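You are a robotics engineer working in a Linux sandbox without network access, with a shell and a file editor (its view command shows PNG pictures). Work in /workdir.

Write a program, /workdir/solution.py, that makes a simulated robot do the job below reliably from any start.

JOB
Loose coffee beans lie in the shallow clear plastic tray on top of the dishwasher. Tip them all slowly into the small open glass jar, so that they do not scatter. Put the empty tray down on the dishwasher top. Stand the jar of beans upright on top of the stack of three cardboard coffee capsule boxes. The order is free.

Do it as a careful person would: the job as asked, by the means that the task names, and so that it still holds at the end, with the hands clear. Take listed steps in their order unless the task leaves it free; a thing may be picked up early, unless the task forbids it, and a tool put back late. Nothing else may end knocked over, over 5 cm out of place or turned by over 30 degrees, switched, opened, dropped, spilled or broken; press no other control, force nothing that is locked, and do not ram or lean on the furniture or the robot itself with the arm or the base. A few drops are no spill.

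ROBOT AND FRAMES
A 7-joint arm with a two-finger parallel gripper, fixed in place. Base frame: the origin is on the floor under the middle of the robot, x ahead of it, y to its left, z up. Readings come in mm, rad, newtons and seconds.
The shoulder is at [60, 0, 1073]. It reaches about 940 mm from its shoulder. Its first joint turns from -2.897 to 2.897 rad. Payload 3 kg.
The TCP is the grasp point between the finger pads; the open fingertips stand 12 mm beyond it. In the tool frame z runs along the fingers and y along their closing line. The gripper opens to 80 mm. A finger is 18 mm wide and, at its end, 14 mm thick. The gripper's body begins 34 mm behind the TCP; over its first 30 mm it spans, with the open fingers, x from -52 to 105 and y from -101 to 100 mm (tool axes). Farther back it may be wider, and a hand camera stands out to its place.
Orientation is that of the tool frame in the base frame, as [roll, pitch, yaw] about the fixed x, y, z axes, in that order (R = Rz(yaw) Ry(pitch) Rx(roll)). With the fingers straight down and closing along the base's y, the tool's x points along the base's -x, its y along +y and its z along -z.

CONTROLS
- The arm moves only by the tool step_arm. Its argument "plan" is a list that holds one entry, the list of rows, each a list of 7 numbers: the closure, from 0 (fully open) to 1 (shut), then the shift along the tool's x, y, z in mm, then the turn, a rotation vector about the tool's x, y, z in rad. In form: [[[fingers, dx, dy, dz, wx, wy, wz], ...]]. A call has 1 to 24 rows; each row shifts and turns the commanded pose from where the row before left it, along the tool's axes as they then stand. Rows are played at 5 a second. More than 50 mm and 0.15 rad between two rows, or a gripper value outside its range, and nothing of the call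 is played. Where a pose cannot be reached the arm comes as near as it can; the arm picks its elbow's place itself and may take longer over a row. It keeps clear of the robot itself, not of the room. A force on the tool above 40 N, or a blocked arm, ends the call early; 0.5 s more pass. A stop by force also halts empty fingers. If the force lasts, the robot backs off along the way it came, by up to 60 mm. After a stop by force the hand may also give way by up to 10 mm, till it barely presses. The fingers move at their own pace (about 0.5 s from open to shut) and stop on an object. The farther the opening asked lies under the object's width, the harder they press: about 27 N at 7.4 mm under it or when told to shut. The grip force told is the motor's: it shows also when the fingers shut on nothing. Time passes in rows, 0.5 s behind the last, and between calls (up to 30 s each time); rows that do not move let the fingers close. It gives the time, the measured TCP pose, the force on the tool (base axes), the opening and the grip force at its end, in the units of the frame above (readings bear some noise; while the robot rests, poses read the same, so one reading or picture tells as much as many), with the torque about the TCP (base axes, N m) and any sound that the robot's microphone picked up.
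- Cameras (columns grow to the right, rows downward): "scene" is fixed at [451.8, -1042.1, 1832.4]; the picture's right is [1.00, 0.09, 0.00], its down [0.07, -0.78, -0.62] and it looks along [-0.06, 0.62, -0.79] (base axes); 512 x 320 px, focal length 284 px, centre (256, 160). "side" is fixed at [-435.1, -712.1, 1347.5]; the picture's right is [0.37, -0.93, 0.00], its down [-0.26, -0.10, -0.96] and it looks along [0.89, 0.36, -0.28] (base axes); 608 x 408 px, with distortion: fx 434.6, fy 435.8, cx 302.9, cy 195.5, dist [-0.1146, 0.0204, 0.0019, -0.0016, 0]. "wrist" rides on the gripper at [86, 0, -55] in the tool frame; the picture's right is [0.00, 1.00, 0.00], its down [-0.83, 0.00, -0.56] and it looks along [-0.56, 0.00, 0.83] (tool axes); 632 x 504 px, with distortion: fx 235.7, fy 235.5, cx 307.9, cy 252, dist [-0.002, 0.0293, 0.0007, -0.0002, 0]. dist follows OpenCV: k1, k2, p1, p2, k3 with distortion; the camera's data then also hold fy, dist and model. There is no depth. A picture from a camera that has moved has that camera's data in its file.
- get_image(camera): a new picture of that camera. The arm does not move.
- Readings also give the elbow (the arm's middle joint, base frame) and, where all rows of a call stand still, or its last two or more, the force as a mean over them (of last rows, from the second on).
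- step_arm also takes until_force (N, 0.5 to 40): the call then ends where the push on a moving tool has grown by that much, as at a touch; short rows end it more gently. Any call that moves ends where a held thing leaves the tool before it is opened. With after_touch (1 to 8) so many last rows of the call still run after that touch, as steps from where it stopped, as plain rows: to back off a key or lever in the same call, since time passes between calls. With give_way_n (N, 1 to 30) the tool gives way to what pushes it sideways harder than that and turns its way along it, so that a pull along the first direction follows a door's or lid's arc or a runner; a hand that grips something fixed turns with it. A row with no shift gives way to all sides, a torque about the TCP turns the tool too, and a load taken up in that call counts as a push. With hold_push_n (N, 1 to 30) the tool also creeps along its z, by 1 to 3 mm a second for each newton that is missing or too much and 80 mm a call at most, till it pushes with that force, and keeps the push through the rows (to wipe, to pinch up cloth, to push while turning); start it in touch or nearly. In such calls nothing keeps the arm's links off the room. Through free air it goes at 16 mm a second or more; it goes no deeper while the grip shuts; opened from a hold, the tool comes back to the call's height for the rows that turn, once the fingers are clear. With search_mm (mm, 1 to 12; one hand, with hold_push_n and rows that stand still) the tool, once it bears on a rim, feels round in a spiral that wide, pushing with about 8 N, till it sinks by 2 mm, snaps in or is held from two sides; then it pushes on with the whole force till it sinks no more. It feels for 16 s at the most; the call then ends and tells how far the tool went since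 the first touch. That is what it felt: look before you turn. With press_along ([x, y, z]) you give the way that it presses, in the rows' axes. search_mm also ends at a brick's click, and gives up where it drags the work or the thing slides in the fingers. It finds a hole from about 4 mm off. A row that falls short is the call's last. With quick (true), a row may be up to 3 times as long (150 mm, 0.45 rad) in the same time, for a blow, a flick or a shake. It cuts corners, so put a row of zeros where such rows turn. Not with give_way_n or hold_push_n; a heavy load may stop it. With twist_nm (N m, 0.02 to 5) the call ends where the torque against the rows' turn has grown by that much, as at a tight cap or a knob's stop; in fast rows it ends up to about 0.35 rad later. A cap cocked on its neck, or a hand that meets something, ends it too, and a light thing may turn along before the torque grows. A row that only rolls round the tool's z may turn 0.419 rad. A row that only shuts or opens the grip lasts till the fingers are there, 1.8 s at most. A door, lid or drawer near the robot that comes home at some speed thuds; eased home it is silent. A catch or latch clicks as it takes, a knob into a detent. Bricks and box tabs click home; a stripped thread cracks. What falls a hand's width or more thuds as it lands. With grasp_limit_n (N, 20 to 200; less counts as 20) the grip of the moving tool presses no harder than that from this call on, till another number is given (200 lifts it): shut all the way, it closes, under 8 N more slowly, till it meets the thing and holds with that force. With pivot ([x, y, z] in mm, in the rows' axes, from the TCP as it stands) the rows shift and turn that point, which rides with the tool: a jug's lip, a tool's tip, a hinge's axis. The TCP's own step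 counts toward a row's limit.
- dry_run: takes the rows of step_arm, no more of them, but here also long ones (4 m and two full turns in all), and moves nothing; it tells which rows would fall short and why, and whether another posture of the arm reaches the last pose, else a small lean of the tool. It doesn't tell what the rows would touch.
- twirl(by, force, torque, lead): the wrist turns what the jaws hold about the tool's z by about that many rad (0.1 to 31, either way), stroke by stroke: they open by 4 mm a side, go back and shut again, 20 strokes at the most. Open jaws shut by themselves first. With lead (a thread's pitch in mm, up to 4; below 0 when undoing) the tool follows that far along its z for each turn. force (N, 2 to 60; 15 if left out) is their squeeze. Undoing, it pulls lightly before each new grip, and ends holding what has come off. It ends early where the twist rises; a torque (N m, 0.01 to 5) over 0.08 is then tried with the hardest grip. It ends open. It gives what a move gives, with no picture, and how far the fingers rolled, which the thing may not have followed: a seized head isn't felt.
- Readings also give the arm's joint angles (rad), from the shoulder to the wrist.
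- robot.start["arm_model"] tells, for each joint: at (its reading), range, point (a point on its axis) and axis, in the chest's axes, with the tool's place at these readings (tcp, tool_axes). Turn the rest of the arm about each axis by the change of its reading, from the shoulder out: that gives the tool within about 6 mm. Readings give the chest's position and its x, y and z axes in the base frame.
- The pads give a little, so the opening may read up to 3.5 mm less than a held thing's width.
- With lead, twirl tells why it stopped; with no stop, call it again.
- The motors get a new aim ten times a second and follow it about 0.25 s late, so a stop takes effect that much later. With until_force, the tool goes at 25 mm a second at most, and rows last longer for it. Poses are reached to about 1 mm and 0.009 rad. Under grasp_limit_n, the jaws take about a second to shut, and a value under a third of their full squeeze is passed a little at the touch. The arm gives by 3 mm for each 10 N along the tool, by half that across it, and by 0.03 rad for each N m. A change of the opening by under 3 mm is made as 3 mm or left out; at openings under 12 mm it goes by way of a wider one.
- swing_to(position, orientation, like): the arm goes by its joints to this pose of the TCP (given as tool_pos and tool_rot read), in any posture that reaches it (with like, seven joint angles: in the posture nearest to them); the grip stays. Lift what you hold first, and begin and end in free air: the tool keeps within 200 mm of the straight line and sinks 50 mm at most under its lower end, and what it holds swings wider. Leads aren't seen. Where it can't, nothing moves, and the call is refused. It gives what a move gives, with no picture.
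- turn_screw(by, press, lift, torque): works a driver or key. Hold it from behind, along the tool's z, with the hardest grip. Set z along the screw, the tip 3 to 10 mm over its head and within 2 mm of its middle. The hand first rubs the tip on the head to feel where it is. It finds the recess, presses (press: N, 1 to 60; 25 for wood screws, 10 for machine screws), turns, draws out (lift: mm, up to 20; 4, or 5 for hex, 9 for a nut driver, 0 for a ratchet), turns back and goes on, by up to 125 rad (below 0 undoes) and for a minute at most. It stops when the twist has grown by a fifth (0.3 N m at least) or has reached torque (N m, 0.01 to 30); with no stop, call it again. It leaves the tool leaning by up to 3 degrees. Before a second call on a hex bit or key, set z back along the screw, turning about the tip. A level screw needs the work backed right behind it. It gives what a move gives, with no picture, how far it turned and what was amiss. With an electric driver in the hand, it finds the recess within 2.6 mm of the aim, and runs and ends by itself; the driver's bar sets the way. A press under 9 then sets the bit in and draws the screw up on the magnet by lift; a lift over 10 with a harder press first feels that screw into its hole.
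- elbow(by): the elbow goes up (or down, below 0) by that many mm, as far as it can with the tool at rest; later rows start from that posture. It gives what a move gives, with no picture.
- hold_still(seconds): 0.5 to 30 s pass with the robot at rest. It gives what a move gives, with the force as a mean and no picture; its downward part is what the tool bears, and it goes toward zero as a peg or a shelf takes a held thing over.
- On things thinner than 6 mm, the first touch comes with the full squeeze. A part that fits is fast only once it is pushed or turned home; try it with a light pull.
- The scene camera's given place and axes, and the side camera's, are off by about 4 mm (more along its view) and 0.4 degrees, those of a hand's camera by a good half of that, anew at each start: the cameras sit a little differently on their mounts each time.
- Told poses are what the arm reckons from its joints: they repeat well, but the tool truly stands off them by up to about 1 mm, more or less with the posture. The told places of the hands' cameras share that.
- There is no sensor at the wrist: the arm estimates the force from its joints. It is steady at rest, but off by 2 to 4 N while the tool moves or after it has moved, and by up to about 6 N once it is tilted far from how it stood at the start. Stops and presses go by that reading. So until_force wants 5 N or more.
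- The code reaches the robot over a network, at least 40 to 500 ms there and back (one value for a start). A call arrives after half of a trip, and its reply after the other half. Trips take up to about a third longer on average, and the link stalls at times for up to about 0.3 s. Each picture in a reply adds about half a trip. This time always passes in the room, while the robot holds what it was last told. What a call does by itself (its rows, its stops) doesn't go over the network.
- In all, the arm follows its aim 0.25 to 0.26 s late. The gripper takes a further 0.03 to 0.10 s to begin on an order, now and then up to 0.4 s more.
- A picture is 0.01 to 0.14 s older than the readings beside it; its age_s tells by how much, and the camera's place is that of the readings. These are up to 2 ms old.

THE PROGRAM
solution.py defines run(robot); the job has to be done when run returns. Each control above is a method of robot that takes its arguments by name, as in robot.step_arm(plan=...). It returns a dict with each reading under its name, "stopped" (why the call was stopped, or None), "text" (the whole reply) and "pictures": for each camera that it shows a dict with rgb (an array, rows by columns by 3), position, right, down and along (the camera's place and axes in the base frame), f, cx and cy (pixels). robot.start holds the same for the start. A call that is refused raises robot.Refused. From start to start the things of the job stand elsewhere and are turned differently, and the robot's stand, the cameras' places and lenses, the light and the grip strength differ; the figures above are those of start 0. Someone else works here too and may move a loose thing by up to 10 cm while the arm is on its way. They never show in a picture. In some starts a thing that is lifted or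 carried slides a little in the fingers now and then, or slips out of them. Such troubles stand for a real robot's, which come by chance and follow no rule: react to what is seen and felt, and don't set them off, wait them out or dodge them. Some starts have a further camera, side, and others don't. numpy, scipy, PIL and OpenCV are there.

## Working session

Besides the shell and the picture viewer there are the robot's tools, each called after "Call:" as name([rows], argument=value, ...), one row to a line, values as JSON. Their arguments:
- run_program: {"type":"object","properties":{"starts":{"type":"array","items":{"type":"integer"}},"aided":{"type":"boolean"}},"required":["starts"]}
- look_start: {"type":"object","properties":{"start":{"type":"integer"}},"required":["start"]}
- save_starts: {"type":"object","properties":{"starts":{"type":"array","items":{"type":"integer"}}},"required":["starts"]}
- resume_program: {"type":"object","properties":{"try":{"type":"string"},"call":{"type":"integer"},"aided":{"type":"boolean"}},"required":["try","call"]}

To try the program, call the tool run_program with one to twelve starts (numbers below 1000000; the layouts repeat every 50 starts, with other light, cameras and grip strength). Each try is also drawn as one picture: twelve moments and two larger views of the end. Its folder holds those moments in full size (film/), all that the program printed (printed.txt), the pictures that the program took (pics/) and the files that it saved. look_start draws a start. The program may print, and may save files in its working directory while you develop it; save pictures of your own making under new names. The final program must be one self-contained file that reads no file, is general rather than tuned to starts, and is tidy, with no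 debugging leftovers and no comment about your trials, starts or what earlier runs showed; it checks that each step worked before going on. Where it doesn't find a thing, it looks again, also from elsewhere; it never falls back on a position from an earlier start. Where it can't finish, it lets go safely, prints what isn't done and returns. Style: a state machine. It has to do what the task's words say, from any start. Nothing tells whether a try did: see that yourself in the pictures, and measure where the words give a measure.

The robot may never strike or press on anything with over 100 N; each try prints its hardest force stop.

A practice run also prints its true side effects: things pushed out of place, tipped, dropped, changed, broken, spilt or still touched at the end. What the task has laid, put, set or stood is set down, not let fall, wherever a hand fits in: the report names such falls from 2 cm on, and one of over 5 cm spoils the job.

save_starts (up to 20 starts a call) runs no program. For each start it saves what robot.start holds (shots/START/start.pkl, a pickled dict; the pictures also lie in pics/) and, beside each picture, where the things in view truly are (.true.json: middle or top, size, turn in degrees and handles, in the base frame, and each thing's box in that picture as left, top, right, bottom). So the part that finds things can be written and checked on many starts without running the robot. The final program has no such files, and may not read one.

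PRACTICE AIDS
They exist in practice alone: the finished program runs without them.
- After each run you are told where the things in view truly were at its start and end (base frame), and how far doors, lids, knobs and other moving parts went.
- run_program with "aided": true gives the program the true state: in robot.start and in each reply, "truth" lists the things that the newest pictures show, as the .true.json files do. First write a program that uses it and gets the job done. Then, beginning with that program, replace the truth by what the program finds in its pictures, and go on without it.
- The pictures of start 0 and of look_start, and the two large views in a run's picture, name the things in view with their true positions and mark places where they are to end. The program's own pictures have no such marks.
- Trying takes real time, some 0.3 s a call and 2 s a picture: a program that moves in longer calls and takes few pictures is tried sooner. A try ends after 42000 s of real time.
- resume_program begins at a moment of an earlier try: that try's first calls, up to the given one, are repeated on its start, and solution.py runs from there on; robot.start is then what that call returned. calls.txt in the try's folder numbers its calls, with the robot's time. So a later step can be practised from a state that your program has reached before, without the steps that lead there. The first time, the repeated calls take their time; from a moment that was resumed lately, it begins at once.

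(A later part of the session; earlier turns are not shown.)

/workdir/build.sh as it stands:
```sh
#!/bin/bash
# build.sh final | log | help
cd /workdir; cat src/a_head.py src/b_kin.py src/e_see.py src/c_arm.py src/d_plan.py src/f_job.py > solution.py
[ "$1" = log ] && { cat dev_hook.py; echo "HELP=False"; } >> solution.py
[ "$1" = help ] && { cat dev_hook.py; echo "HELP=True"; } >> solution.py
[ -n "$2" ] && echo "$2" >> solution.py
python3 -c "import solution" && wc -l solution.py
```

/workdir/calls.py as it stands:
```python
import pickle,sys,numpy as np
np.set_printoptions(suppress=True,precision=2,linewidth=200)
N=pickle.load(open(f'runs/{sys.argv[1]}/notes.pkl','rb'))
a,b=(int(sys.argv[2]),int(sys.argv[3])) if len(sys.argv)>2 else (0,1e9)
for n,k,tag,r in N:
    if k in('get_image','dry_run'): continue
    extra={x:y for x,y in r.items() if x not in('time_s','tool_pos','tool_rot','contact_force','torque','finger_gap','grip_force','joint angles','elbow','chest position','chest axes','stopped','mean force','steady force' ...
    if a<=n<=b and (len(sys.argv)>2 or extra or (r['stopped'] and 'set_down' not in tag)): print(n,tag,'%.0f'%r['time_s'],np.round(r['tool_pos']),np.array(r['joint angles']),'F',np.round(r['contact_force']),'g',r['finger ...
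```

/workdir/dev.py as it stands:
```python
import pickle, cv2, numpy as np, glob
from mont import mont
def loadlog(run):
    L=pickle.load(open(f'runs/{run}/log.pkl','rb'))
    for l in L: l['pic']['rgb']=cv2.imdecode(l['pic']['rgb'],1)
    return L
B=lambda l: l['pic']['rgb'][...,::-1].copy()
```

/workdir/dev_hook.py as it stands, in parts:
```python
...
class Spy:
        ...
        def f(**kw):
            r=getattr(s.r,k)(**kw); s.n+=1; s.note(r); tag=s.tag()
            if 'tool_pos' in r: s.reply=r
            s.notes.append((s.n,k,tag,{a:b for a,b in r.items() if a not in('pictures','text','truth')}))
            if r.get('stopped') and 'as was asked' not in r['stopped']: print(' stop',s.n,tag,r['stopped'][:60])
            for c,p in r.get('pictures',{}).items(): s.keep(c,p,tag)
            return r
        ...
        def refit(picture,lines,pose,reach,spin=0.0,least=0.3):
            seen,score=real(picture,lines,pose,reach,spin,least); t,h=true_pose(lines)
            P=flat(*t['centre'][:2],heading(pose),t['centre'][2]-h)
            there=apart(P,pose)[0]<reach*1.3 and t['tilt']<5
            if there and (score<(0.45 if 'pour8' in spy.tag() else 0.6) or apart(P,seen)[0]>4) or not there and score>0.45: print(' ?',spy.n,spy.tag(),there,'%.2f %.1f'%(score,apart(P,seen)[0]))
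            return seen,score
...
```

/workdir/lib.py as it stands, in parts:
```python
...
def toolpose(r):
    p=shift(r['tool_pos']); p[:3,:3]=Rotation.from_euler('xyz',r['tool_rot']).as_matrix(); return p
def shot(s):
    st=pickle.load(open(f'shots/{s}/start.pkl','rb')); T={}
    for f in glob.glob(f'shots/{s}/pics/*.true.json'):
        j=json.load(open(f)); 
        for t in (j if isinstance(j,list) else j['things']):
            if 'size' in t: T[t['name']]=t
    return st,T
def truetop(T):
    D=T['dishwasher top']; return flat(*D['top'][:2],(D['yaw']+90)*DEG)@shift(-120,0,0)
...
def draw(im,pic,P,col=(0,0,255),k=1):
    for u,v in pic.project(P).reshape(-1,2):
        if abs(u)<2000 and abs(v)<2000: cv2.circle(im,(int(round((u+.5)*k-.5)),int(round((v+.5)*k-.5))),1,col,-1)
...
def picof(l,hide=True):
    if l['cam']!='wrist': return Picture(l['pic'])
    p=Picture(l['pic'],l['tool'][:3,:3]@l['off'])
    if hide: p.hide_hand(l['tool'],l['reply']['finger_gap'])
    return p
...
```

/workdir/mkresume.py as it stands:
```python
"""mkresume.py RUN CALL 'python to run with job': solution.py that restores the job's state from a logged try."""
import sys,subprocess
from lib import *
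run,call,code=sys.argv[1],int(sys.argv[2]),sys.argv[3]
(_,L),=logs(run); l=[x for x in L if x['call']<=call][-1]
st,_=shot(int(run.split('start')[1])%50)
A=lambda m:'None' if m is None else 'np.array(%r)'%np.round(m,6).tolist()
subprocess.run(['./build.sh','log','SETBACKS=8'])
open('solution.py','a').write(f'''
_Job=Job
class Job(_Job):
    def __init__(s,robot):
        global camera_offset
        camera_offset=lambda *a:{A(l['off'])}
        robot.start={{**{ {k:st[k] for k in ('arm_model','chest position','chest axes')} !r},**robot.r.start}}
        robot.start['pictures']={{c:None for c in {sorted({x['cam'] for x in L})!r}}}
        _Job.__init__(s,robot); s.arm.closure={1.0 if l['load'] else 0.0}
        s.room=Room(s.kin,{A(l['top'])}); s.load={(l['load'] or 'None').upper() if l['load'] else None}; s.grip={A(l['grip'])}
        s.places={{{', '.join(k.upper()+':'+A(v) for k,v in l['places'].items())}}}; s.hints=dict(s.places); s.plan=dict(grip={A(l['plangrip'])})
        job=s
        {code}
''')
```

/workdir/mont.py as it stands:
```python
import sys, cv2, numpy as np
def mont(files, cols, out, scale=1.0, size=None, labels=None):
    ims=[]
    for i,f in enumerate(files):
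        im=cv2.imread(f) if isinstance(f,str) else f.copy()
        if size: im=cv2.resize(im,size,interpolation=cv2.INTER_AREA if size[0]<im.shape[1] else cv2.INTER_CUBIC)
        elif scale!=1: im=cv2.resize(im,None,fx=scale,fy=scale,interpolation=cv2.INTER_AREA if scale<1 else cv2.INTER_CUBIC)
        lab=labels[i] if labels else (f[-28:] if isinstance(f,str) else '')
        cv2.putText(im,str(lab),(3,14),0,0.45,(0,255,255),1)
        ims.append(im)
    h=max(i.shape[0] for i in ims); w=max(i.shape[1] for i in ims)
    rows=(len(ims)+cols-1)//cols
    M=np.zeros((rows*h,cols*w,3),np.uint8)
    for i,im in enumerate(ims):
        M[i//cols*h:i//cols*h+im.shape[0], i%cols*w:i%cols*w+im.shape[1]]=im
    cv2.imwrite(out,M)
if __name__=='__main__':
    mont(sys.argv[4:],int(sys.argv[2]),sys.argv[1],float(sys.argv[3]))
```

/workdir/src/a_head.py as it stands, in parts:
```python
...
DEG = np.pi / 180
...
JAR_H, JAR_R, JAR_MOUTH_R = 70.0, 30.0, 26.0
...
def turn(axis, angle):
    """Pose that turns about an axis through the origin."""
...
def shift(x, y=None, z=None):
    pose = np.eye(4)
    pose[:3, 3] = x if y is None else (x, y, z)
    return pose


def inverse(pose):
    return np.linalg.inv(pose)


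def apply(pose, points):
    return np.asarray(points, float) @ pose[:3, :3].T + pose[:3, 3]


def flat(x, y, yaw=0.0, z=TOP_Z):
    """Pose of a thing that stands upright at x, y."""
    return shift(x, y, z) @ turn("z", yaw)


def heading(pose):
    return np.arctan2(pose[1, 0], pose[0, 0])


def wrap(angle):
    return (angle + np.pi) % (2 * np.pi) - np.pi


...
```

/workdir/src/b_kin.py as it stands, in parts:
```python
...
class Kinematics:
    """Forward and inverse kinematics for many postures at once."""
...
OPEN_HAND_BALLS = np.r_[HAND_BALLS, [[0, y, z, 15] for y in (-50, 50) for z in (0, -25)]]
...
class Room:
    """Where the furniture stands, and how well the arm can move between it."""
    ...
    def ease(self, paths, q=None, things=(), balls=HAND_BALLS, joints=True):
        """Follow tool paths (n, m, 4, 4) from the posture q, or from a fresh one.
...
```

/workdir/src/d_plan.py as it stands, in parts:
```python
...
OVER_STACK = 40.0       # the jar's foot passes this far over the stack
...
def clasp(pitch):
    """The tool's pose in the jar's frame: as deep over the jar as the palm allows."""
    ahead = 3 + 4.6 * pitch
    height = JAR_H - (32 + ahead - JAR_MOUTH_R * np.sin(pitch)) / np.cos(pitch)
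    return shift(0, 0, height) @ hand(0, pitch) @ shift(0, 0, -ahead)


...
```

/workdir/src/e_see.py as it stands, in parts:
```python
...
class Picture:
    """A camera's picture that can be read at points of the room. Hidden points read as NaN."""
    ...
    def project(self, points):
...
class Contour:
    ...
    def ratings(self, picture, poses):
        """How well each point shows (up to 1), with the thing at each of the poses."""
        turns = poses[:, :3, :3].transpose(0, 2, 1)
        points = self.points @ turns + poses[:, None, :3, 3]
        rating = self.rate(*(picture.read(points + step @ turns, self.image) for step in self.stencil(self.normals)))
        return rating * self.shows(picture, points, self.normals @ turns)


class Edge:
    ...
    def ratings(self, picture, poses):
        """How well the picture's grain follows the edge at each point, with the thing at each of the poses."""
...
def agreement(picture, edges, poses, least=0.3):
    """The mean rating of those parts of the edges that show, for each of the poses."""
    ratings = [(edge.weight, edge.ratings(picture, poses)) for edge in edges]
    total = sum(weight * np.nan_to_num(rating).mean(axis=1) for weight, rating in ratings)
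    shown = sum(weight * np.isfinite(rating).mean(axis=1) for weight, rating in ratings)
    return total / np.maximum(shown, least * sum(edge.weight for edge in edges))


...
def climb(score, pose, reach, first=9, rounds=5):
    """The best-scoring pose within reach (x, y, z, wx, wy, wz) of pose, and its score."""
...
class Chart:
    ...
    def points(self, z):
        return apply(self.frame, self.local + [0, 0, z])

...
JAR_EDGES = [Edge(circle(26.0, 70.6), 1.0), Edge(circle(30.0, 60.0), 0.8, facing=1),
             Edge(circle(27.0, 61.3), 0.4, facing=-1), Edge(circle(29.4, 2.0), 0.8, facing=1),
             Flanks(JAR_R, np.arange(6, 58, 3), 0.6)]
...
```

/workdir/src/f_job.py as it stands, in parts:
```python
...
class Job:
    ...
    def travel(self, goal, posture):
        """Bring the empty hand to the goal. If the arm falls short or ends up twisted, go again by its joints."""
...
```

Call:
resume_program(try="014_start62", call=44, aided=true)

```text
start 62: the program ran to its end; ended at 585 s after 245 calls; force stops 0; side effects: yoghurt jar tipped; picture: runs/018_start62/film.png
truly, at the start (base frame, mm): food box middle [338.0, -605.0, 880.0], turned -168.0 degrees; yoghurt jar middle [431.0, -344.0, 885.0], turned -10.0 degrees; dishwasher top top [385.0, -490.0, 850.0], turned -90.0 degrees; sealed box of medium roast capsules middle [788.0, -267.0, 1072.0], turned -90.0 degrees
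truly, at the end (base frame, mm): food box middle [368.0, -522.0, 880.0], turned -90.0 degrees; yoghurt jar middle [494.0, -380.0, 879.0], turned 21.0 degrees; dishwasher top top [385.0, -490.0, 850.0], turned -90.0 degrees; sealed box of medium roast capsules middle [788.0, -267.0, 1072.0], turned -90.0 degrees; capsule lid middle [600.0, -492.0, 1099.0], turned to -0.0 degrees (shut 0.0, open 85.0); coffee machine middle [669.0, -501.0, 973.0], turned -97.0 degrees; dishwasher programme dial middle [256.0, -268.0, 790.0], turned to 0.0 degrees (shut 0.0, open 120.0); kettle switch middle [552.0, -607.0, 888.0], turned to 0.0 degrees (shut 0.0, open 14.0); coffee machine espresso button middle [711.0, -506.0, 1098.0], slid to -0.0 (shut 0.0, open 3.0); coffee machine lungo button middle [707.0, -537.0, 1098.0], slid to -0.0 (shut 0.0, open 3.0); sealed box of mild roast capsules middle [788.0, -269.0, 983.0], turned -89.0 degrees; sealed box of dark roast capsules middle [788.0, -267.0, 894.0], turned -89.0 degrees; coffee machine water tank middle [784.0, -516.0, 977.0], turned -90.0 degrees; glass kettle middle [601.0, -661.0, 973.0], turned 132.0 degrees; water tank lid middle [784.0, -516.0, 1093.0], turned -90.0 degrees; kettle lid middle [622.0, -686.0, 1074.0], turned to -0.0 degrees (shut 0.0, open 82.0)
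truly, parts that move: capsule lid turns from 0 (shut) to 85 (open) degrees: -0 at the start, -0 to -0 on the way, -0 at the end; coffee machine espresso button slides from 0 (shut) to 3 (open) mm: -0 at the start, -0 to -0 on the way, -0 at the end; coffee machine power button slides from 0 (shut) to 3 (open) mm: -0 at the start, -0 to -0 on the way, -0 at the end; coffee machine lungo button slides from 0 (shut) to 3 (open) mm: -0 at the start, -0 to -0 on the way, -0 at the end; kettle lid turns from 0 (shut) to 82 (open) degrees: -0 at the start, -0 to -0 on the way, -0 at the end; kettle switch turns from 0 (shut) to 14 (open) degrees: 0 at the start, 0 to 0 on the way, 0 at the end; dishwasher programme dial turns from 0 (shut) to 120 (open) degrees: 0 at the start, 0 to 0 on the way, 0 at the end; dishwasher door turns from 0 (shut) to 88 (open) degrees: 0 at the start, 0 to 0 on the way, 0 at the end
 ?held 1 check_grip 0.54 8.4 [ 0.54  0.63 15.38]
 ?held 30 fetch_tray/carry/advance/check_grip 0.51 7.2 [ 0.22  0.51 19.59]
fetch_tray: the tray slid in the fingers
 ?held 32 let_go/set_down/check_grip 0.58 5.9 [0.58 0.56 3.41]
 stop 101 stack_jar/carry/advance stopped in row 10: the held thing left the tool; the command
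stack_jar: the jar slipped out of the fingers
survey: the jar is not found
survey: the jar is not found
survey: the jar is not found
survey: the jar is not found
survey: the jar is not found
survey: the jar is not found
not done: the jar is not on the stack
```

```bash
cd /workdir && python3 calls.py 018_start62 90 104 | cut -c1-260; python3 - <<'E'
from lib import *
L=loadlog('018_start62')
ims=[]
for l in L:
    if l['cam']=='wrist' and (93<=l['call']<=106 or l['call'] in(1,26,28,30,32)):
        t=l['truth']['yoghurt jar' if l['call']>40 else 'food box']; r=l['reply']
        print(l['call'],l['name'][-30:],'%.1f'%r['time_s'],np.round(r['tool_pos']),'gap',r['finger_gap'],'gf',r['grip_force'],'true',np.round(t['centre']),t['tilt'])
        if l['call']>90: ims.append(cv2.resize(l['pic']['rgb'][...,::-1],None,fx=.66,fy=.66))
ims=ims[-6:]
cv2.imwrite('v/a.png',np.vstack([np.hstack(ims[:3]),np.hstack(ims[3:6])]))
E
```

```text
90 stack_jar/pick_up/travel 240 [ 517. -337. 1149.] [-0.68 -0.1   0.03  2.04  0.03  0.98 -0.96] F [0. 2. 2.] g 80.0  
91 stack_jar/pick_up/travel 246 [ 411. -272.  959.] [-0.56 -0.22 -0.13  2.75 -0.19  0.3  -2.86] F [ 2. -1.  0.] g 80.0  
93 stack_jar/pick_up 247 [ 411. -273.  959.] [-0.56 -0.22 -0.12  2.75 -0.21  0.3  -2.85] F [0. 1. 0.] g 80.0  
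96 stack_jar/pick_up 251 [ 410. -274.  895.] [-0.59 -0.01 -0.12  2.77 -0.31  0.08 -2.77] F [0. 1. 2.] g 80.0  
98 stack_jar/pick_up 253 [ 411. -275.  894.] [-0.59 -0.01 -0.12  2.76 -0.32  0.07 -2.76] F [0. 1. 2.] g 56.9  
99 stack_jar/pick_up/advance 255 [ 411. -274.  917.] [-0.57 -0.09 -0.13  2.77 -0.26  0.15 -2.81] F [-0.  0.  0.] g 56.9  
101 stack_jar/carry/advance 258 [ 491. -303.  986.] [-0.53 -0.05 -0.08  2.47 -0.14  0.41 -2.85] F [1. 2. 4.] g 0.0 stopped in row 10: the held thing left t 
102 survey/confirm/view/travel 262 [ 428. -215. 1009.] [-0.59 -0.3   0.16  2.6  -0.41  0.83 -1.46] F [1. 2. 1.] g 0.0  
104 survey/confirm/view/travel 265 [ 354. -462. 1008.] [-0.71 -0.04 -0.29  2.4  -0.26  0.46 -2.62] F [ 2. -1.  3.] g 0.0  
1 check_grip 81.1 [ 306. -572.  921.] gap 7.3 gf 39.7 true [ 336. -604.  888.] 6
28 ray/pick_up/advance/check_grip 119.6 [ 307. -563.  921.] gap 7.6 gf 39.7 true [ 341. -597.  902.] 0
30 _tray/carry/advance/check_grip 122.9 [ 289. -512.  923.] gap 6.1 gf 40.3 true [ 327. -537.  880.] 0
32 let_go/set_down/check_grip 125.9 [ 283. -516.  922.] gap 6.1 gf 40.1 true [ 323. -541.  881.] 2
94 stack_jar/pick_up 247.1 [ 411. -273.  959.] gap 80.0 gf 0.0 true [ 412. -275.  885.] 0
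97 stack_jar/pick_up 251.0 [ 410. -274.  895.] gap 80.0 gf 0.0 true [ 412. -275.  885.] 0
100 jar/pick_up/advance/check_grip 254.6 [ 411. -274.  917.] gap 56.9 gf 39.7 true [ 412. -275.  908.] 0
103 survey/confirm/view 261.5 [ 428. -215. 1009.] gap 0.0 gf 31.3 true [ 494. -380.  879.] 91
105 survey/confirm/view 265.1 [ 354. -462. 1008.] gap 0.0 gf 30.5 true [ 494. -380.  879.] 91Traceback (most recent call last):
  File "<stdin>", line 10, in <module>
    return _nx.concatenate(arrs, 0, dtype=dtype, casting=casting)
           ~~~~~~~~~~~~~~~^^^^^^^^^^^^^^^^^^^^^^^^^^^^^^^^^^^^^^^
ValueError: all the input array dimensions except for the concatenation axis must match exactly, but along dimension 1, the array at index 0 has size 1251 and the array at index 1 has size 834
```

View /workdir/v/a.png

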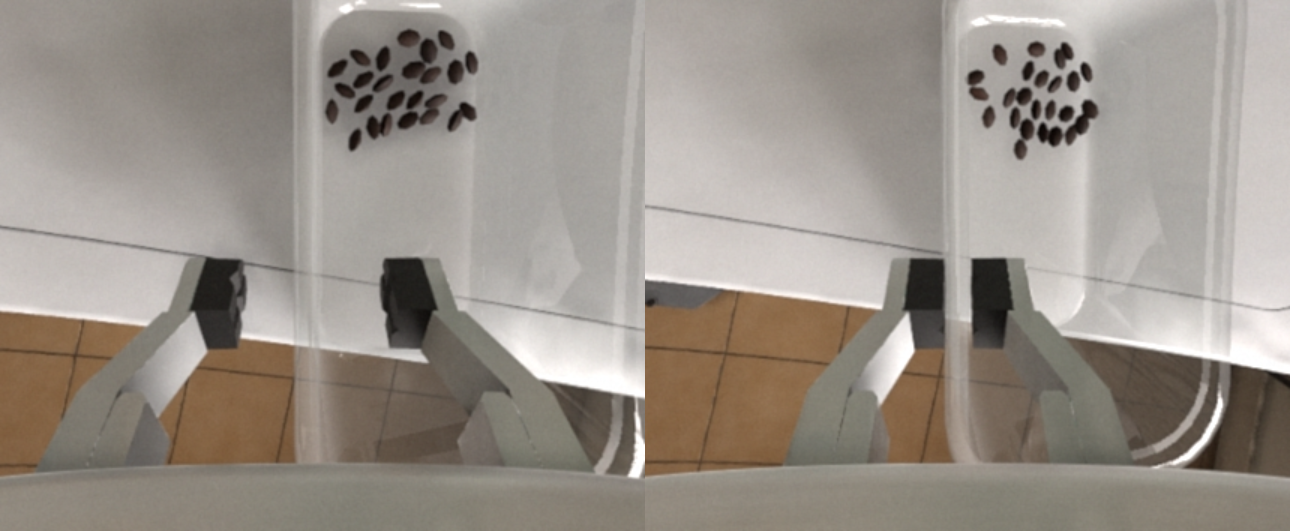

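```bash
cd /workdir && python3 - <<'E'
from lib import *
L=loadlog('018_start62')
ims=[cv2.resize(l['pic']['rgb'][...,::-1],None,fx=.8,fy=.8) for l in L if l['cam']=='wrist' and l['call'] in(97,100,103)]
cv2.imwrite('v/b.png',np.hstack(ims))
E
cat t_slides.py
```

```text
from lib import *
ims=[];labs=[]
for run,L in logs('007*'):
    last=None
    for i,l in enumerate(L):
        if l['cam']!='wrist' or l['reply']['finger_gap']>15: last=None; continue
        t=l['truth']['food box']
        dt=apply(inverse(l['tool']),t['centre'])
        if last is None or np.linalg.norm(dt-last)>2.5:
            print(run,i,l['name'],'gap %.1f'%l['reply']['finger_gap'],'tool',dt.round(1),'tilt %d'%t['tilt'],'z',t['centre'][2]-880); ims.append(B(l)); labs.append(run+' %d'%i)
        last=dt
mont(ims[:12],4,'v/a.png',0.7,labels=labs)
```

View /workdir/v/b.png

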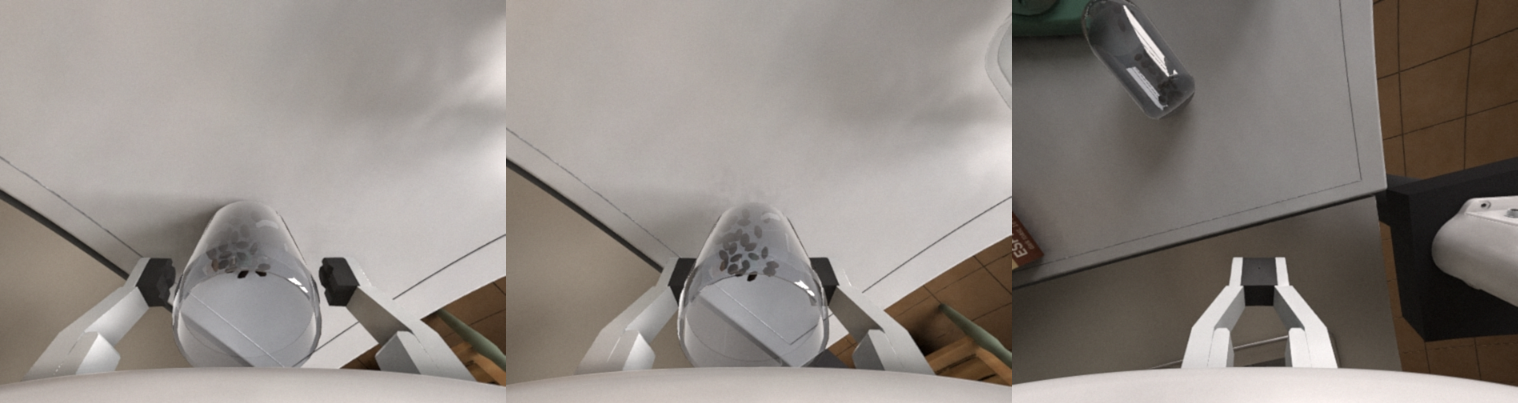

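```bash
cd /workdir
python3 - <<'E'
from lib import *
n=0
for d in sorted(glob.glob('runs/01[1-48]*')+glob.glob('runs/017*')):
    try: L=loadlog(d[5:])
    except Exception: continue
    n+=1; last=None; t0=0
    for l in L:
        if l['cam']!='wrist' or not l['truth']: continue
        tool=toolpose(l['reply'])
        if 'pick_up' in l['name'] and not l['load']:
            kind='food box' if 'tray' in l['name'] else 'yoghurt jar'
            last=(kind,apply(inverse(tool),l['truth'][kind]['centre']),l['reply']['time_s'],l['truth'][kind]['centre'][2]); t0=l['reply']['time_s']; z0=tool[2,3]; pitch=np.degrees(np.arccos(-tool[2,2])); continue
        if last is None: continue
        kind=last[0]; t=l['truth'][kind]
        if l['load']:
            rel=apply(inverse(tool),t['centre'])
            if np.linalg.norm(rel-last[1])>6 and 'pour' not in l['name'] and 'put_tray' not in l['name'] and 'set_down' not in l['name']:
                print(d[5:],l['name'][:9],'pitch %2.0f'%pitch,'slide %2.0f'%np.linalg.norm(rel-last[1]),'hand up %3.0f'%(tool[2,3]-z0),'tilt',t['tilt'],'gap',l['reply']['finger_gap'])
            last=(kind,rel,l['reply']['time_s'],t['centre'][2])
        else:
            if 'set_down' not in l['name']: print(d[5:],'OUT',kind,'pitch %2.0f'%pitch,'tilt',t['tilt'])
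            last=None
print(n,'tries')
E
```

```text
012_start2 move_jar/ pitch  0 slide 23 hand up  22 tilt 0 gap 58.9
012_start56 OUT yoghurt jar pitch  0 tilt 0
012_start57 OUT yoghurt jar pitch 18 tilt 0
012_start58 move_jar/ pitch  0 slide 24 hand up  24 tilt 0 gap 59.5
012_start59 stack_jar pitch 32 slide 23 hand up  23 tilt 0 gap 56.8
012_start59 stack_jar pitch 32 slide 36 hand up  76 tilt 1 gap 51.8
012_start60 OUT yoghurt jar pitch  0 tilt 0
013_start62 OUT yoghurt jar pitch  0 tilt 0
013_start63 OUT yoghurt jar pitch 32 tilt 0
014_start62 fetch_tra pitch 31 slide 14 hand up  22 tilt 6 gap 7.3
014_start62 survey/co pitch 31 slide 1410 hand up 111 tilt 0 gap 0.0
014_start62 survey/co pitch 31 slide 807 hand up 111 tilt 0 gap 0.0
014_start62 survey/vi pitch 31 slide 259 hand up 240 tilt 0 gap 0.0
014_start62 survey/vi pitch 31 slide 335 hand up 239 tilt 0 gap 0.0
014_start62 survey/co pitch 31 slide 196 hand up 110 tilt 0 gap 0.0
014_start62 survey/co pitch 31 slide 661 hand up  97 tilt 0 gap 0.0
014_start62 survey/co pitch 31 slide 37 hand up  97 tilt 0 gap 0.0
014_start62 survey/vi pitch 31 slide 1044 hand up 238 tilt 0 gap 0.0
014_start62 survey/vi pitch 31 slide 419 hand up 239 tilt 0 gap 0.0
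014_start62 survey/co pitch 31 slide 908 hand up 110 tilt 0 gap 0.0
014_start62 survey/co pitch 31 slide 50 hand up 109 tilt 0 gap 0.0
014_start62 survey/co pitch 31 slide 65 hand up 110 tilt 0 gap 0.0
014_start62 survey/co pitch 31 slide 268 hand up 110 tilt 0 gap 0.0
014_start62 survey/vi pitch 31 slide 644 hand up 242 tilt 0 gap 0.0
014_start62 survey/co pitch 31 slide 376 hand up 109 tilt 0 gap 0.0
014_start62 survey/co pitch 31 slide 107 hand up 111 tilt 0 gap 0.0
014_start62 survey/co pitch 31 slide 820 hand up 110 tilt 0 gap 0.0
014_start62 survey/vi pitch 31 slide 262 hand up 240 tilt 0 gap 0.0
014_start62 survey/vi pitch 31 slide 338 hand up 240 tilt 0 gap 0.0
014_start62 survey/co pitch 31 slide 180 hand up 111 tilt 0 gap 0.0
014_start62 survey/vi pitch 31 slide 733 hand up 241 tilt 0 gap 0.0
014_start62 survey/vi pitch 31 slide 424 hand up 240 tilt 0 gap 0.0
014_start62 survey/co pitch 31 slide 675 hand up 109 tilt 0 gap 0.0
014_start62 survey/co pitch 31 slide 195 hand up 110 tilt 0 gap 0.0
014_start62 survey/vi pitch 31 slide 1148 hand up 240 tilt 0 gap 0.0
014_start62 survey/co pitch 31 slide 373 hand up 109 tilt 0 gap 0.0
014_start62 survey/co pitch 31 slide 118 hand up 110 tilt 0 gap 0.0
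014_start62 survey/co pitch 31 slide 796 hand up 111 tilt 0 gap 0.0
014_start62 survey/vi pitch 31 slide 242 hand up 240 tilt 0 gap 0.0
014_start62 survey/vi pitch 31 slide 346 hand up 239 tilt 0 gap 0.0
014_start62 survey/co pitch 31 slide 197 hand up 110 tilt 0 gap 0.0
014_start62 survey/co pitch 31 slide 25 hand up 111 tilt 0 gap 0.0
014_start62 survey/vi pitch 31 slide 756 hand up 237 tilt 0 gap 0.0
014_start62 survey/vi pitch 31 slide 434 hand up 241 tilt 0 gap 0.0
014_start62 survey/co pitch 31 slide 676 hand up 110 tilt 0 gap 0.0
014_start62 survey/co pitch 31 slide 192 hand up 110 tilt 0 gap 0.0
014_start62 survey/vi pitch 31 slide 765 hand up 240 tilt 0 gap 0.0
014_start62 survey/co pitch 31 slide 385 hand up 109 tilt 0 gap 0.0
014_start62 survey/co pitch 31 slide 104 hand up 110 tilt 0 gap 0.0
014_start62 survey/co pitch 31 slide 823 hand up 109 tilt 0 gap 0.0
014_start62 survey/vi pitch 31 slide 258 hand up 241 tilt 0 gap 0.0
014_start62 survey/vi pitch 31 slide 342 hand up 238 tilt 0 gap 0.0
014_start62 survey/co pitch 31 slide 184 hand up 111 tilt 0 gap 0.0
014_start62 survey/co pitch 31 slide 34 hand up 110 tilt 0 gap 0.0
014_start62 survey/co pitch 31 slide 641 hand up  97 tilt 0 gap 0.0
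014_start62 survey/vi pitch 31 slide 786 hand up 239 tilt 0 gap 0.0
014_start62 survey/co pitch 31 slide 573 hand up  97 tilt 0 gap 0.0
014_start62 survey/vi pitch 31 slide 609 hand up 239 tilt 0 gap 0.0
014_start62 survey/co pitch 31 slide 848 hand up 110 tilt 0 gap 0.0
014_start62 survey/co pitch 31 slide 1243 hand up  96 tilt 0 gap 0.0
014_start62 survey/co pitch 31 slide 1298 hand up 109 tilt 0 gap 0.0
014_start62 survey/vi pitch 31 slide 957 hand up 240 tilt 0 gap 0.0
014_start62 survey/co pitch 31 slide 395 hand up 110 tilt 0 gap 0.0
014_start62 survey/co pitch 31 slide 1174 hand up 110 tilt 0 gap 0.0
014_start62 survey/co pitch 31 slide 469 hand up 111 tilt 0 gap 0.0
014_start62 survey/co pitch 31 slide 622 hand up 109 tilt 0 gap 0.0
014_start62 survey/vi pitch 31 slide 167 hand up 240 tilt 0 gap 0.0
014_start62 survey/vi pitch 31 slide 53 hand up 240 tilt 0 gap 0.0
014_start62 survey/vi pitch 31 slide 302 hand up 241 tilt 0 gap 0.0
014_start62 survey/vi pitch 31 slide 169 hand up 240 tilt 0 gap 0.0
014_start62 survey/co pitch 31 slide 938 hand up 110 tilt 0 gap 0.0
014_start62 survey/vi pitch 31 slide 2208 hand up 240 tilt 0 gap 0.0
014_start62 survey/co pitch 31 slide 290 hand up 110 tilt 0 gap 0.0
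014_start62 survey/co pitch 31 slide 257 hand up 111 tilt 0 gap 0.0
014_start62 survey/vi pitch 31 slide 152 hand up 240 tilt 0 gap 0.0
014_start62 survey/vi pitch 31 slide 44 hand up 240 tilt 0 gap 0.0
014_start62 survey/co pitch 31 slide 197 hand up 110 tilt 0 gap 0.0
014_start62 survey/co pitch 31 slide 21 hand up 110 tilt 0 gap 0.0
014_start62 survey/co pitch 31 slide 654 hand up  97 tilt 0 gap 0.0
014_start62 survey/vi pitch 31 slide 810 hand up 238 tilt 0 gap 0.0
014_start62 survey/vi pitch 31 slide 181 hand up 240 tilt 0 gap 0.0
014_start62 survey/co pitch 31 slide 189 hand up 109 tilt 0 gap 0.0
014_start62 survey/co pitch 31 slide 430 hand up 111 tilt 0 gap 0.0
014_start62 survey/co pitch 31 slide 789 hand up  97 tilt 0 gap 0.0
014_start62 survey/vi pitch 31 slide 1042 hand up 241 tilt 0 gap 0.0
014_start62 survey/co pitch 31 slide 577 hand up 109 tilt 0 gap 0.0
014_start67 OUT yoghurt jar pitch  0 tilt 0
014_start67 stack_jar pitch  0 slide 23 hand up  22 tilt 0 gap 57.0
014_start67 OUT yoghurt jar pitch  0 tilt 0
014_start68 move_jar/ pitch  0 slide 22 hand up  22 tilt 0 gap 57.4
014_start68 OUT food box pitch 31 tilt 0
014_start69 move_jar/ pitch  0 slide 22 hand up  22 tilt 0 gap 59.4
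014_start69 stack_jar pitch  0 slide 26 hand up  93 tilt 0 gap 57.0
014_start69 stack_jar pitch  0 slide 19 hand up  22 tilt 0 gap 56.7
014_start70 OUT yoghurt jar pitch  0 tilt 0
017_start63 OUT yoghurt jar pitch 25 tilt 0
018_start62 fetch_tra pitch 31 slide 24 hand up  24 tilt 0 gap 6.1
018_start62 OUT yoghurt jar pitch 18 tilt 91
27 tries
```

```bash
cd /workdir && python3 - <<'E'
from lib import *
seen=set()
for s in range(50):
    st,T=shot(s)
    if 'dishwasher top' not in T: continue
    top=truetop(T); key=tuple(np.round(top[:2,3]))+(round(heading(top),1),)
    if key in seen: continue
    seen.add(key); kin=Kinematics(st); room=Room(kin,top); out=[]
    for du in(-12,-24):
      goal=room.stack@shift(du,0,0); yaws=np.arange(0,360,15)*DEG; ends=np.array([flat(*goal[:2,3],y,goal[2,3]) for y in yaws]); o=[]
      for p in (0,5,10,18,25):
        g=clasp(p*DEG); m,q=room.ease(np.stack([shift(0,0,OVER_STACK)@ends@g,ends@g],1),None,[],OPEN_HAND_BALLS); k=np.argmax(m); o.append('%.1f(%.2f)'%(max(m[k],-1),q[k,0,3]))
      out.append(' '.join(o))
    print(s,np.round(room.stack[:2,3]),' | '.join(out))
E
```

```text
0 [ 738. -317.] -1.0(0.55) 0.3(0.79) 0.5(1.02) 0.8(1.26) 1.1(0.96) | 0.1(0.57) 0.7(0.93) 0.9(0.83) 1.2(0.96) 1.2(1.05)
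1 [ 738. -367.] -1.0(0.23) -1.0(0.50) 0.5(0.75) 0.8(1.11) 1.1(1.30) | -1.0(0.14) -0.2(0.52) 0.9(0.90) 1.2(1.19) 1.2(1.37)
3 [ 788. -367.] -1.0(1.33) -1.0(1.08) -1.0(0.58) -0.3(0.47) 1.1(0.95) | -1.0(0.34) -1.0(1.11) -1.0(0.51) 0.9(0.78) 1.2(1.05)
4 [ 788. -317.] -1.0(0.59) -1.0(0.72) -1.0(0.40) 0.8(0.86) 1.1(1.12) | -1.0(0.53) -1.0(0.59) -1.0(0.55) 1.2(0.99) 1.2(1.21)
6 [ 688. -317.] 0.9(1.06) 0.8(0.84) 0.5(1.15) 0.8(1.52) 1.1(1.27) | 0.9(1.14) 1.0(0.96) 0.9(1.22) 1.2(1.28) 1.2(1.33)
7 [ 688. -267.] 0.9(1.22) 0.8(1.05) 0.5(1.30) 0.8(1.61) 1.1(1.43) | 0.9(1.29) 1.0(1.14) 0.9(1.37) 1.2(1.43) 1.2(1.48)
10 [ 738. -267.] 0.9(0.78) 0.3(0.88) 0.5(0.97) 0.8(1.37) 1.1(1.17) | 0.9(0.93) 0.7(1.00) 0.9(1.07) 1.2(1.43) 1.2(1.24)
12 [ 788. -267.] -1.0(0.29) -1.0(0.48) 0.3(0.61) 0.8(1.04) 1.1(1.24) | -1.0(0.47) -0.3(0.53) 0.9(0.83) 1.2(1.14) 1.2(1.32)
32 [317. 738.] -1.0(0.52) -1.0(0.48) -0.2(0.49) 0.8(0.98) 1.1(1.20) | -1.0(0.59) -1.0(0.53) 0.7(0.74) 1.2(1.09) 1.2(1.27)
45 [267. 738.] -1.0(0.61) -1.0(0.58) 0.5(0.78) 0.8(1.10) 1.1(1.28) | -1.0(0.48) 0.4(0.64) 0.9(0.93) 1.2(1.19) 1.2(1.35)
```

```bash
cd /workdir && python3 - <<'E'
from lib import *
ims=[];labs=[]
for d in sorted(glob.glob('runs/00[6-9]*')+glob.glob('runs/010*')+glob.glob('runs/018*')):
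    try: L=loadlog(d[5:])
    except Exception: continue
    c=[l for l in L if l['cam']=='wrist' and l['truth'].get('yoghurt jar',{}).get('tilt',0)>60]
    if not c: continue
    t=c[-1]['truth']['yoghurt jar']; print(d,len(c),t)
    best=None
    for l in c:
        p=Picture(l['pic']); u,v=p.project(np.array(l['truth']['yoghurt jar']['centre'])[None])[0]
        if 60<u<570 and 40<v<330:
            s=np.hypot(u-308,v-200)
            if best is None or s<best[0]: best=(s,l,u,v)
    if best:
        _,l,u,v=best; im=cv2.getRectSubPix(np.ascontiguousarray(l['pic']['rgb'][...,::-1]),(240,240),(float(u),float(v))); ims.append(cv2.resize(im,None,fx=1.6,fy=1.6,interpolation=cv2.INTER_CUBIC))
cv2.imwrite('v/b.png',np.hstack(ims))
E
head -3 runs/018_start62/calls.txt; grep -c . runs/018_start62/calls.txt
```

```text
runs/007_start0 13 {'name': 'yoghurt jar', 'centre': [729.0, -317.0, 1146.0], 'size': [60.0, 60.0, 70.0], 'yaw': -32.0, 'tilt': 91, 'foot_top_z': [1107.0, 1185.0]}
runs/007_start13 17 {'name': 'yoghurt jar', 'centre': [-56.0, -376.0, 29.0], 'size': [60.0, 60.0, 70.0], 'yaw': -147.0, 'tilt': 91, 'foot_top_z': [-2.0, 60.0]}
runs/007_start2 13 {'name': 'yoghurt jar', 'centre': [727.0, -315.0, 1146.0], 'size': [60.0, 60.0, 70.0], 'yaw': -125.0, 'tilt': 91, 'foot_top_z': [1103.0, 1188.0]}
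runs/018_start62 72 {'name': 'yoghurt jar', 'centre': [494.0, -380.0, 879.0], 'size': [60.0, 60.0, 70.0], 'yaw': 21.0, 'tilt': 91, 'foot_top_z': [836.0, 922.0]}
1 0.5 s get_image
2 0.9 s get_image
3 1.2 s get_image
289
```

View /workdir/v/b.png

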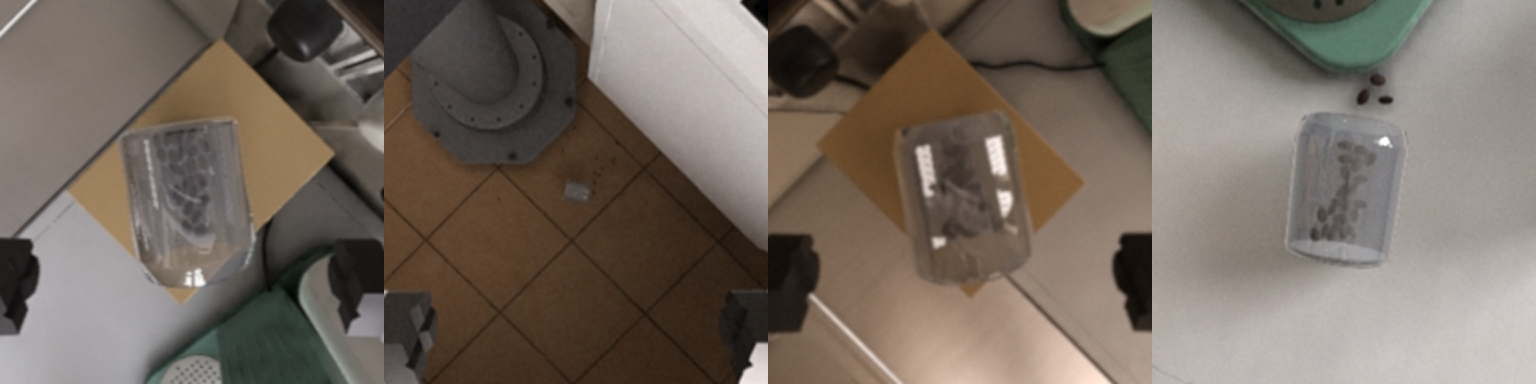

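```bash
cd /workdir && cat > t_lying.py <<'E'
from lib import *
import sys
LYING=shift(-JAR_H/2,0,JAR_R)@turn('y',90*DEG)
L=loadlog('018_start62'); off=np.array([1.6,-.7,0]); ims=[]; seen=set()
for l in L:
    if l['cam']!='wrist' or l['truth']['yoghurt jar']['tilt']<60: continue
    l['tool']=toolpose(l['reply']); l['off']=off; p=picof(l); c=l['truth']['yoghurt jar']['centre']
    u,v=p.project(np.array(c)[None])[0]; key=(int(u/25),int(v/25))
    if not(50<u<580 and 40<v<330) or key in seen: continue
    seen.add(key)
    sc=lambda poses:agreement(p,JAR_EDGES,poses@LYING)
    R=[climb(sc,flat(c[0],c[1],y*DEG),(6,6,0,0,0,15*DEG),7,3) for y in range(0,360,30)]
    R.sort(key=lambda r:-r[1]); b=R[0]; o=[r for r in R if abs(wrap(heading(r[0])-heading(b[0])))>2.4][0]
    print(l['call'],'d %3.0f'%np.linalg.norm(p.pose[:3,3]-c),'best %.2f yaw %4.0f'%(b[1],heading(b[0])/DEG),np.round(b[0][:2,3]-c[:2],1),'flip %.2f'%o[1],'upright %.2f'%refit(p,JAR_EDGES,flat(*c[:2]),20)[1], np.round([np.nanmean(e.ratings(p,b[0][None]@LYING)) for e in JAR_EDGES],2))
    im=np.ascontiguousarray(l['pic']['rgb'][...,::-1]); k=4; big=cv2.resize(im,None,fx=k,fy=k,interpolation=cv2.INTER_CUBIC)
    for e in JAR_EDGES[:4]: draw(big,p,apply(b[0]@LYING,e.points[::2]),k=k)
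    ims.append(cv2.getRectSubPix(big,(400,400),(float(u*k),float(v*k))))
ims=(ims+[ims[0]*0]*8)[:8]
cv2.imwrite('v/b.png',np.vstack([np.hstack(ims[:4]),np.hstack(ims[4:])]))
E
python3 t_lying.py 2>&1 | grep -v Warn
```

```text
103 d 249 best 0.54 yaw  -66 [-0.  -1.1] flip 0.43 upright 0.32 [0.53 0.69 0.22 0.16 0.82]
105 d 283 best 0.61 yaw  -69 [-0.5 -0.2] flip 0.32 upright 0.31 [0.56 0.3  0.07 0.93 0.88]
107 d 351 best 0.54 yaw  114 [ 2.3 -0.9] flip 0.44 upright 0.42 [ 0.87 -0.37 -0.28  0.37  0.92]
109 d 424 best 0.54 yaw  -69 [0. 0.] flip 0.46 upright 0.31 [0.28 0.14 0.22 1.14 0.95]
111 d 212 best 0.49 yaw   22 [-7.7  0.3] flip 0.35 upright 0.43 [0.9  0.08 0.12 0.1  0.42]
113 d 354 best 0.50 yaw   19 [-6.  -2.1] flip 0.36 upright 0.39 [0.89 0.36 0.15 0.08 0.32]
115 d 211 best 0.56 yaw  114 [-0.5  4.9] flip 0.52 upright 0.42 [0.35 0.81 0.84 0.13 0.9 ]
119 d 385 best 0.61 yaw  111 [-1.6 -5. ] flip 0.53 upright 0.34 [ 0.9   0.29 -0.04  0.36  0.73]
123 d 212 best 0.48 yaw  116 [-2.   3.5] flip 0.47 upright 0.41 [0.34 0.6  0.28 0.22 0.88]
141 d 213 best 0.57 yaw   20 [-7.5 -0.2] flip 0.37 upright 0.43 [1.06 0.29 0.19 0.05 0.38]
143 d 290 best 0.66 yaw  -68 [ 1.  -1.6] flip 0.60 upright 0.33 [ 0.59  0.35 -0.1   0.64  1.25]
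149 d 213 best 0.55 yaw   22 [-6.2 -3.1] flip 0.41 upright 0.46 [ 0.98  0.22  0.43 -0.01  0.39]
151 d 382 best 0.54 yaw  -69 [ 1.5 -0.1] flip 0.40 upright 0.37 [0.36 0.05 0.22 1.1  0.93]
167 d 212 best 0.52 yaw  -66 [ 1.1 -0.1] flip 0.51 upright 0.42 [ 0.56  0.11 -0.18  0.68  0.85]
169 d 385 best 0.59 yaw  111 [-1.7 -5.4] flip 0.50 upright 0.36 [ 0.89  0.22 -0.04  0.35  0.69]
187 d 353 best 0.54 yaw   19 [-5.4 -2.1] flip 0.36 upright 0.38 [0.98 0.39 0.11 0.19 0.28]
211 d 290 best 0.67 yaw  -68 [ 1.4 -1.6] flip 0.62 upright 0.31 [ 0.6   0.31 -0.08  0.73  1.25]
213 d 384 best 0.58 yaw  111 [-0.8 -5.1] flip 0.55 upright 0.37 [ 0.89  0.23 -0.1   0.48  0.61]
```

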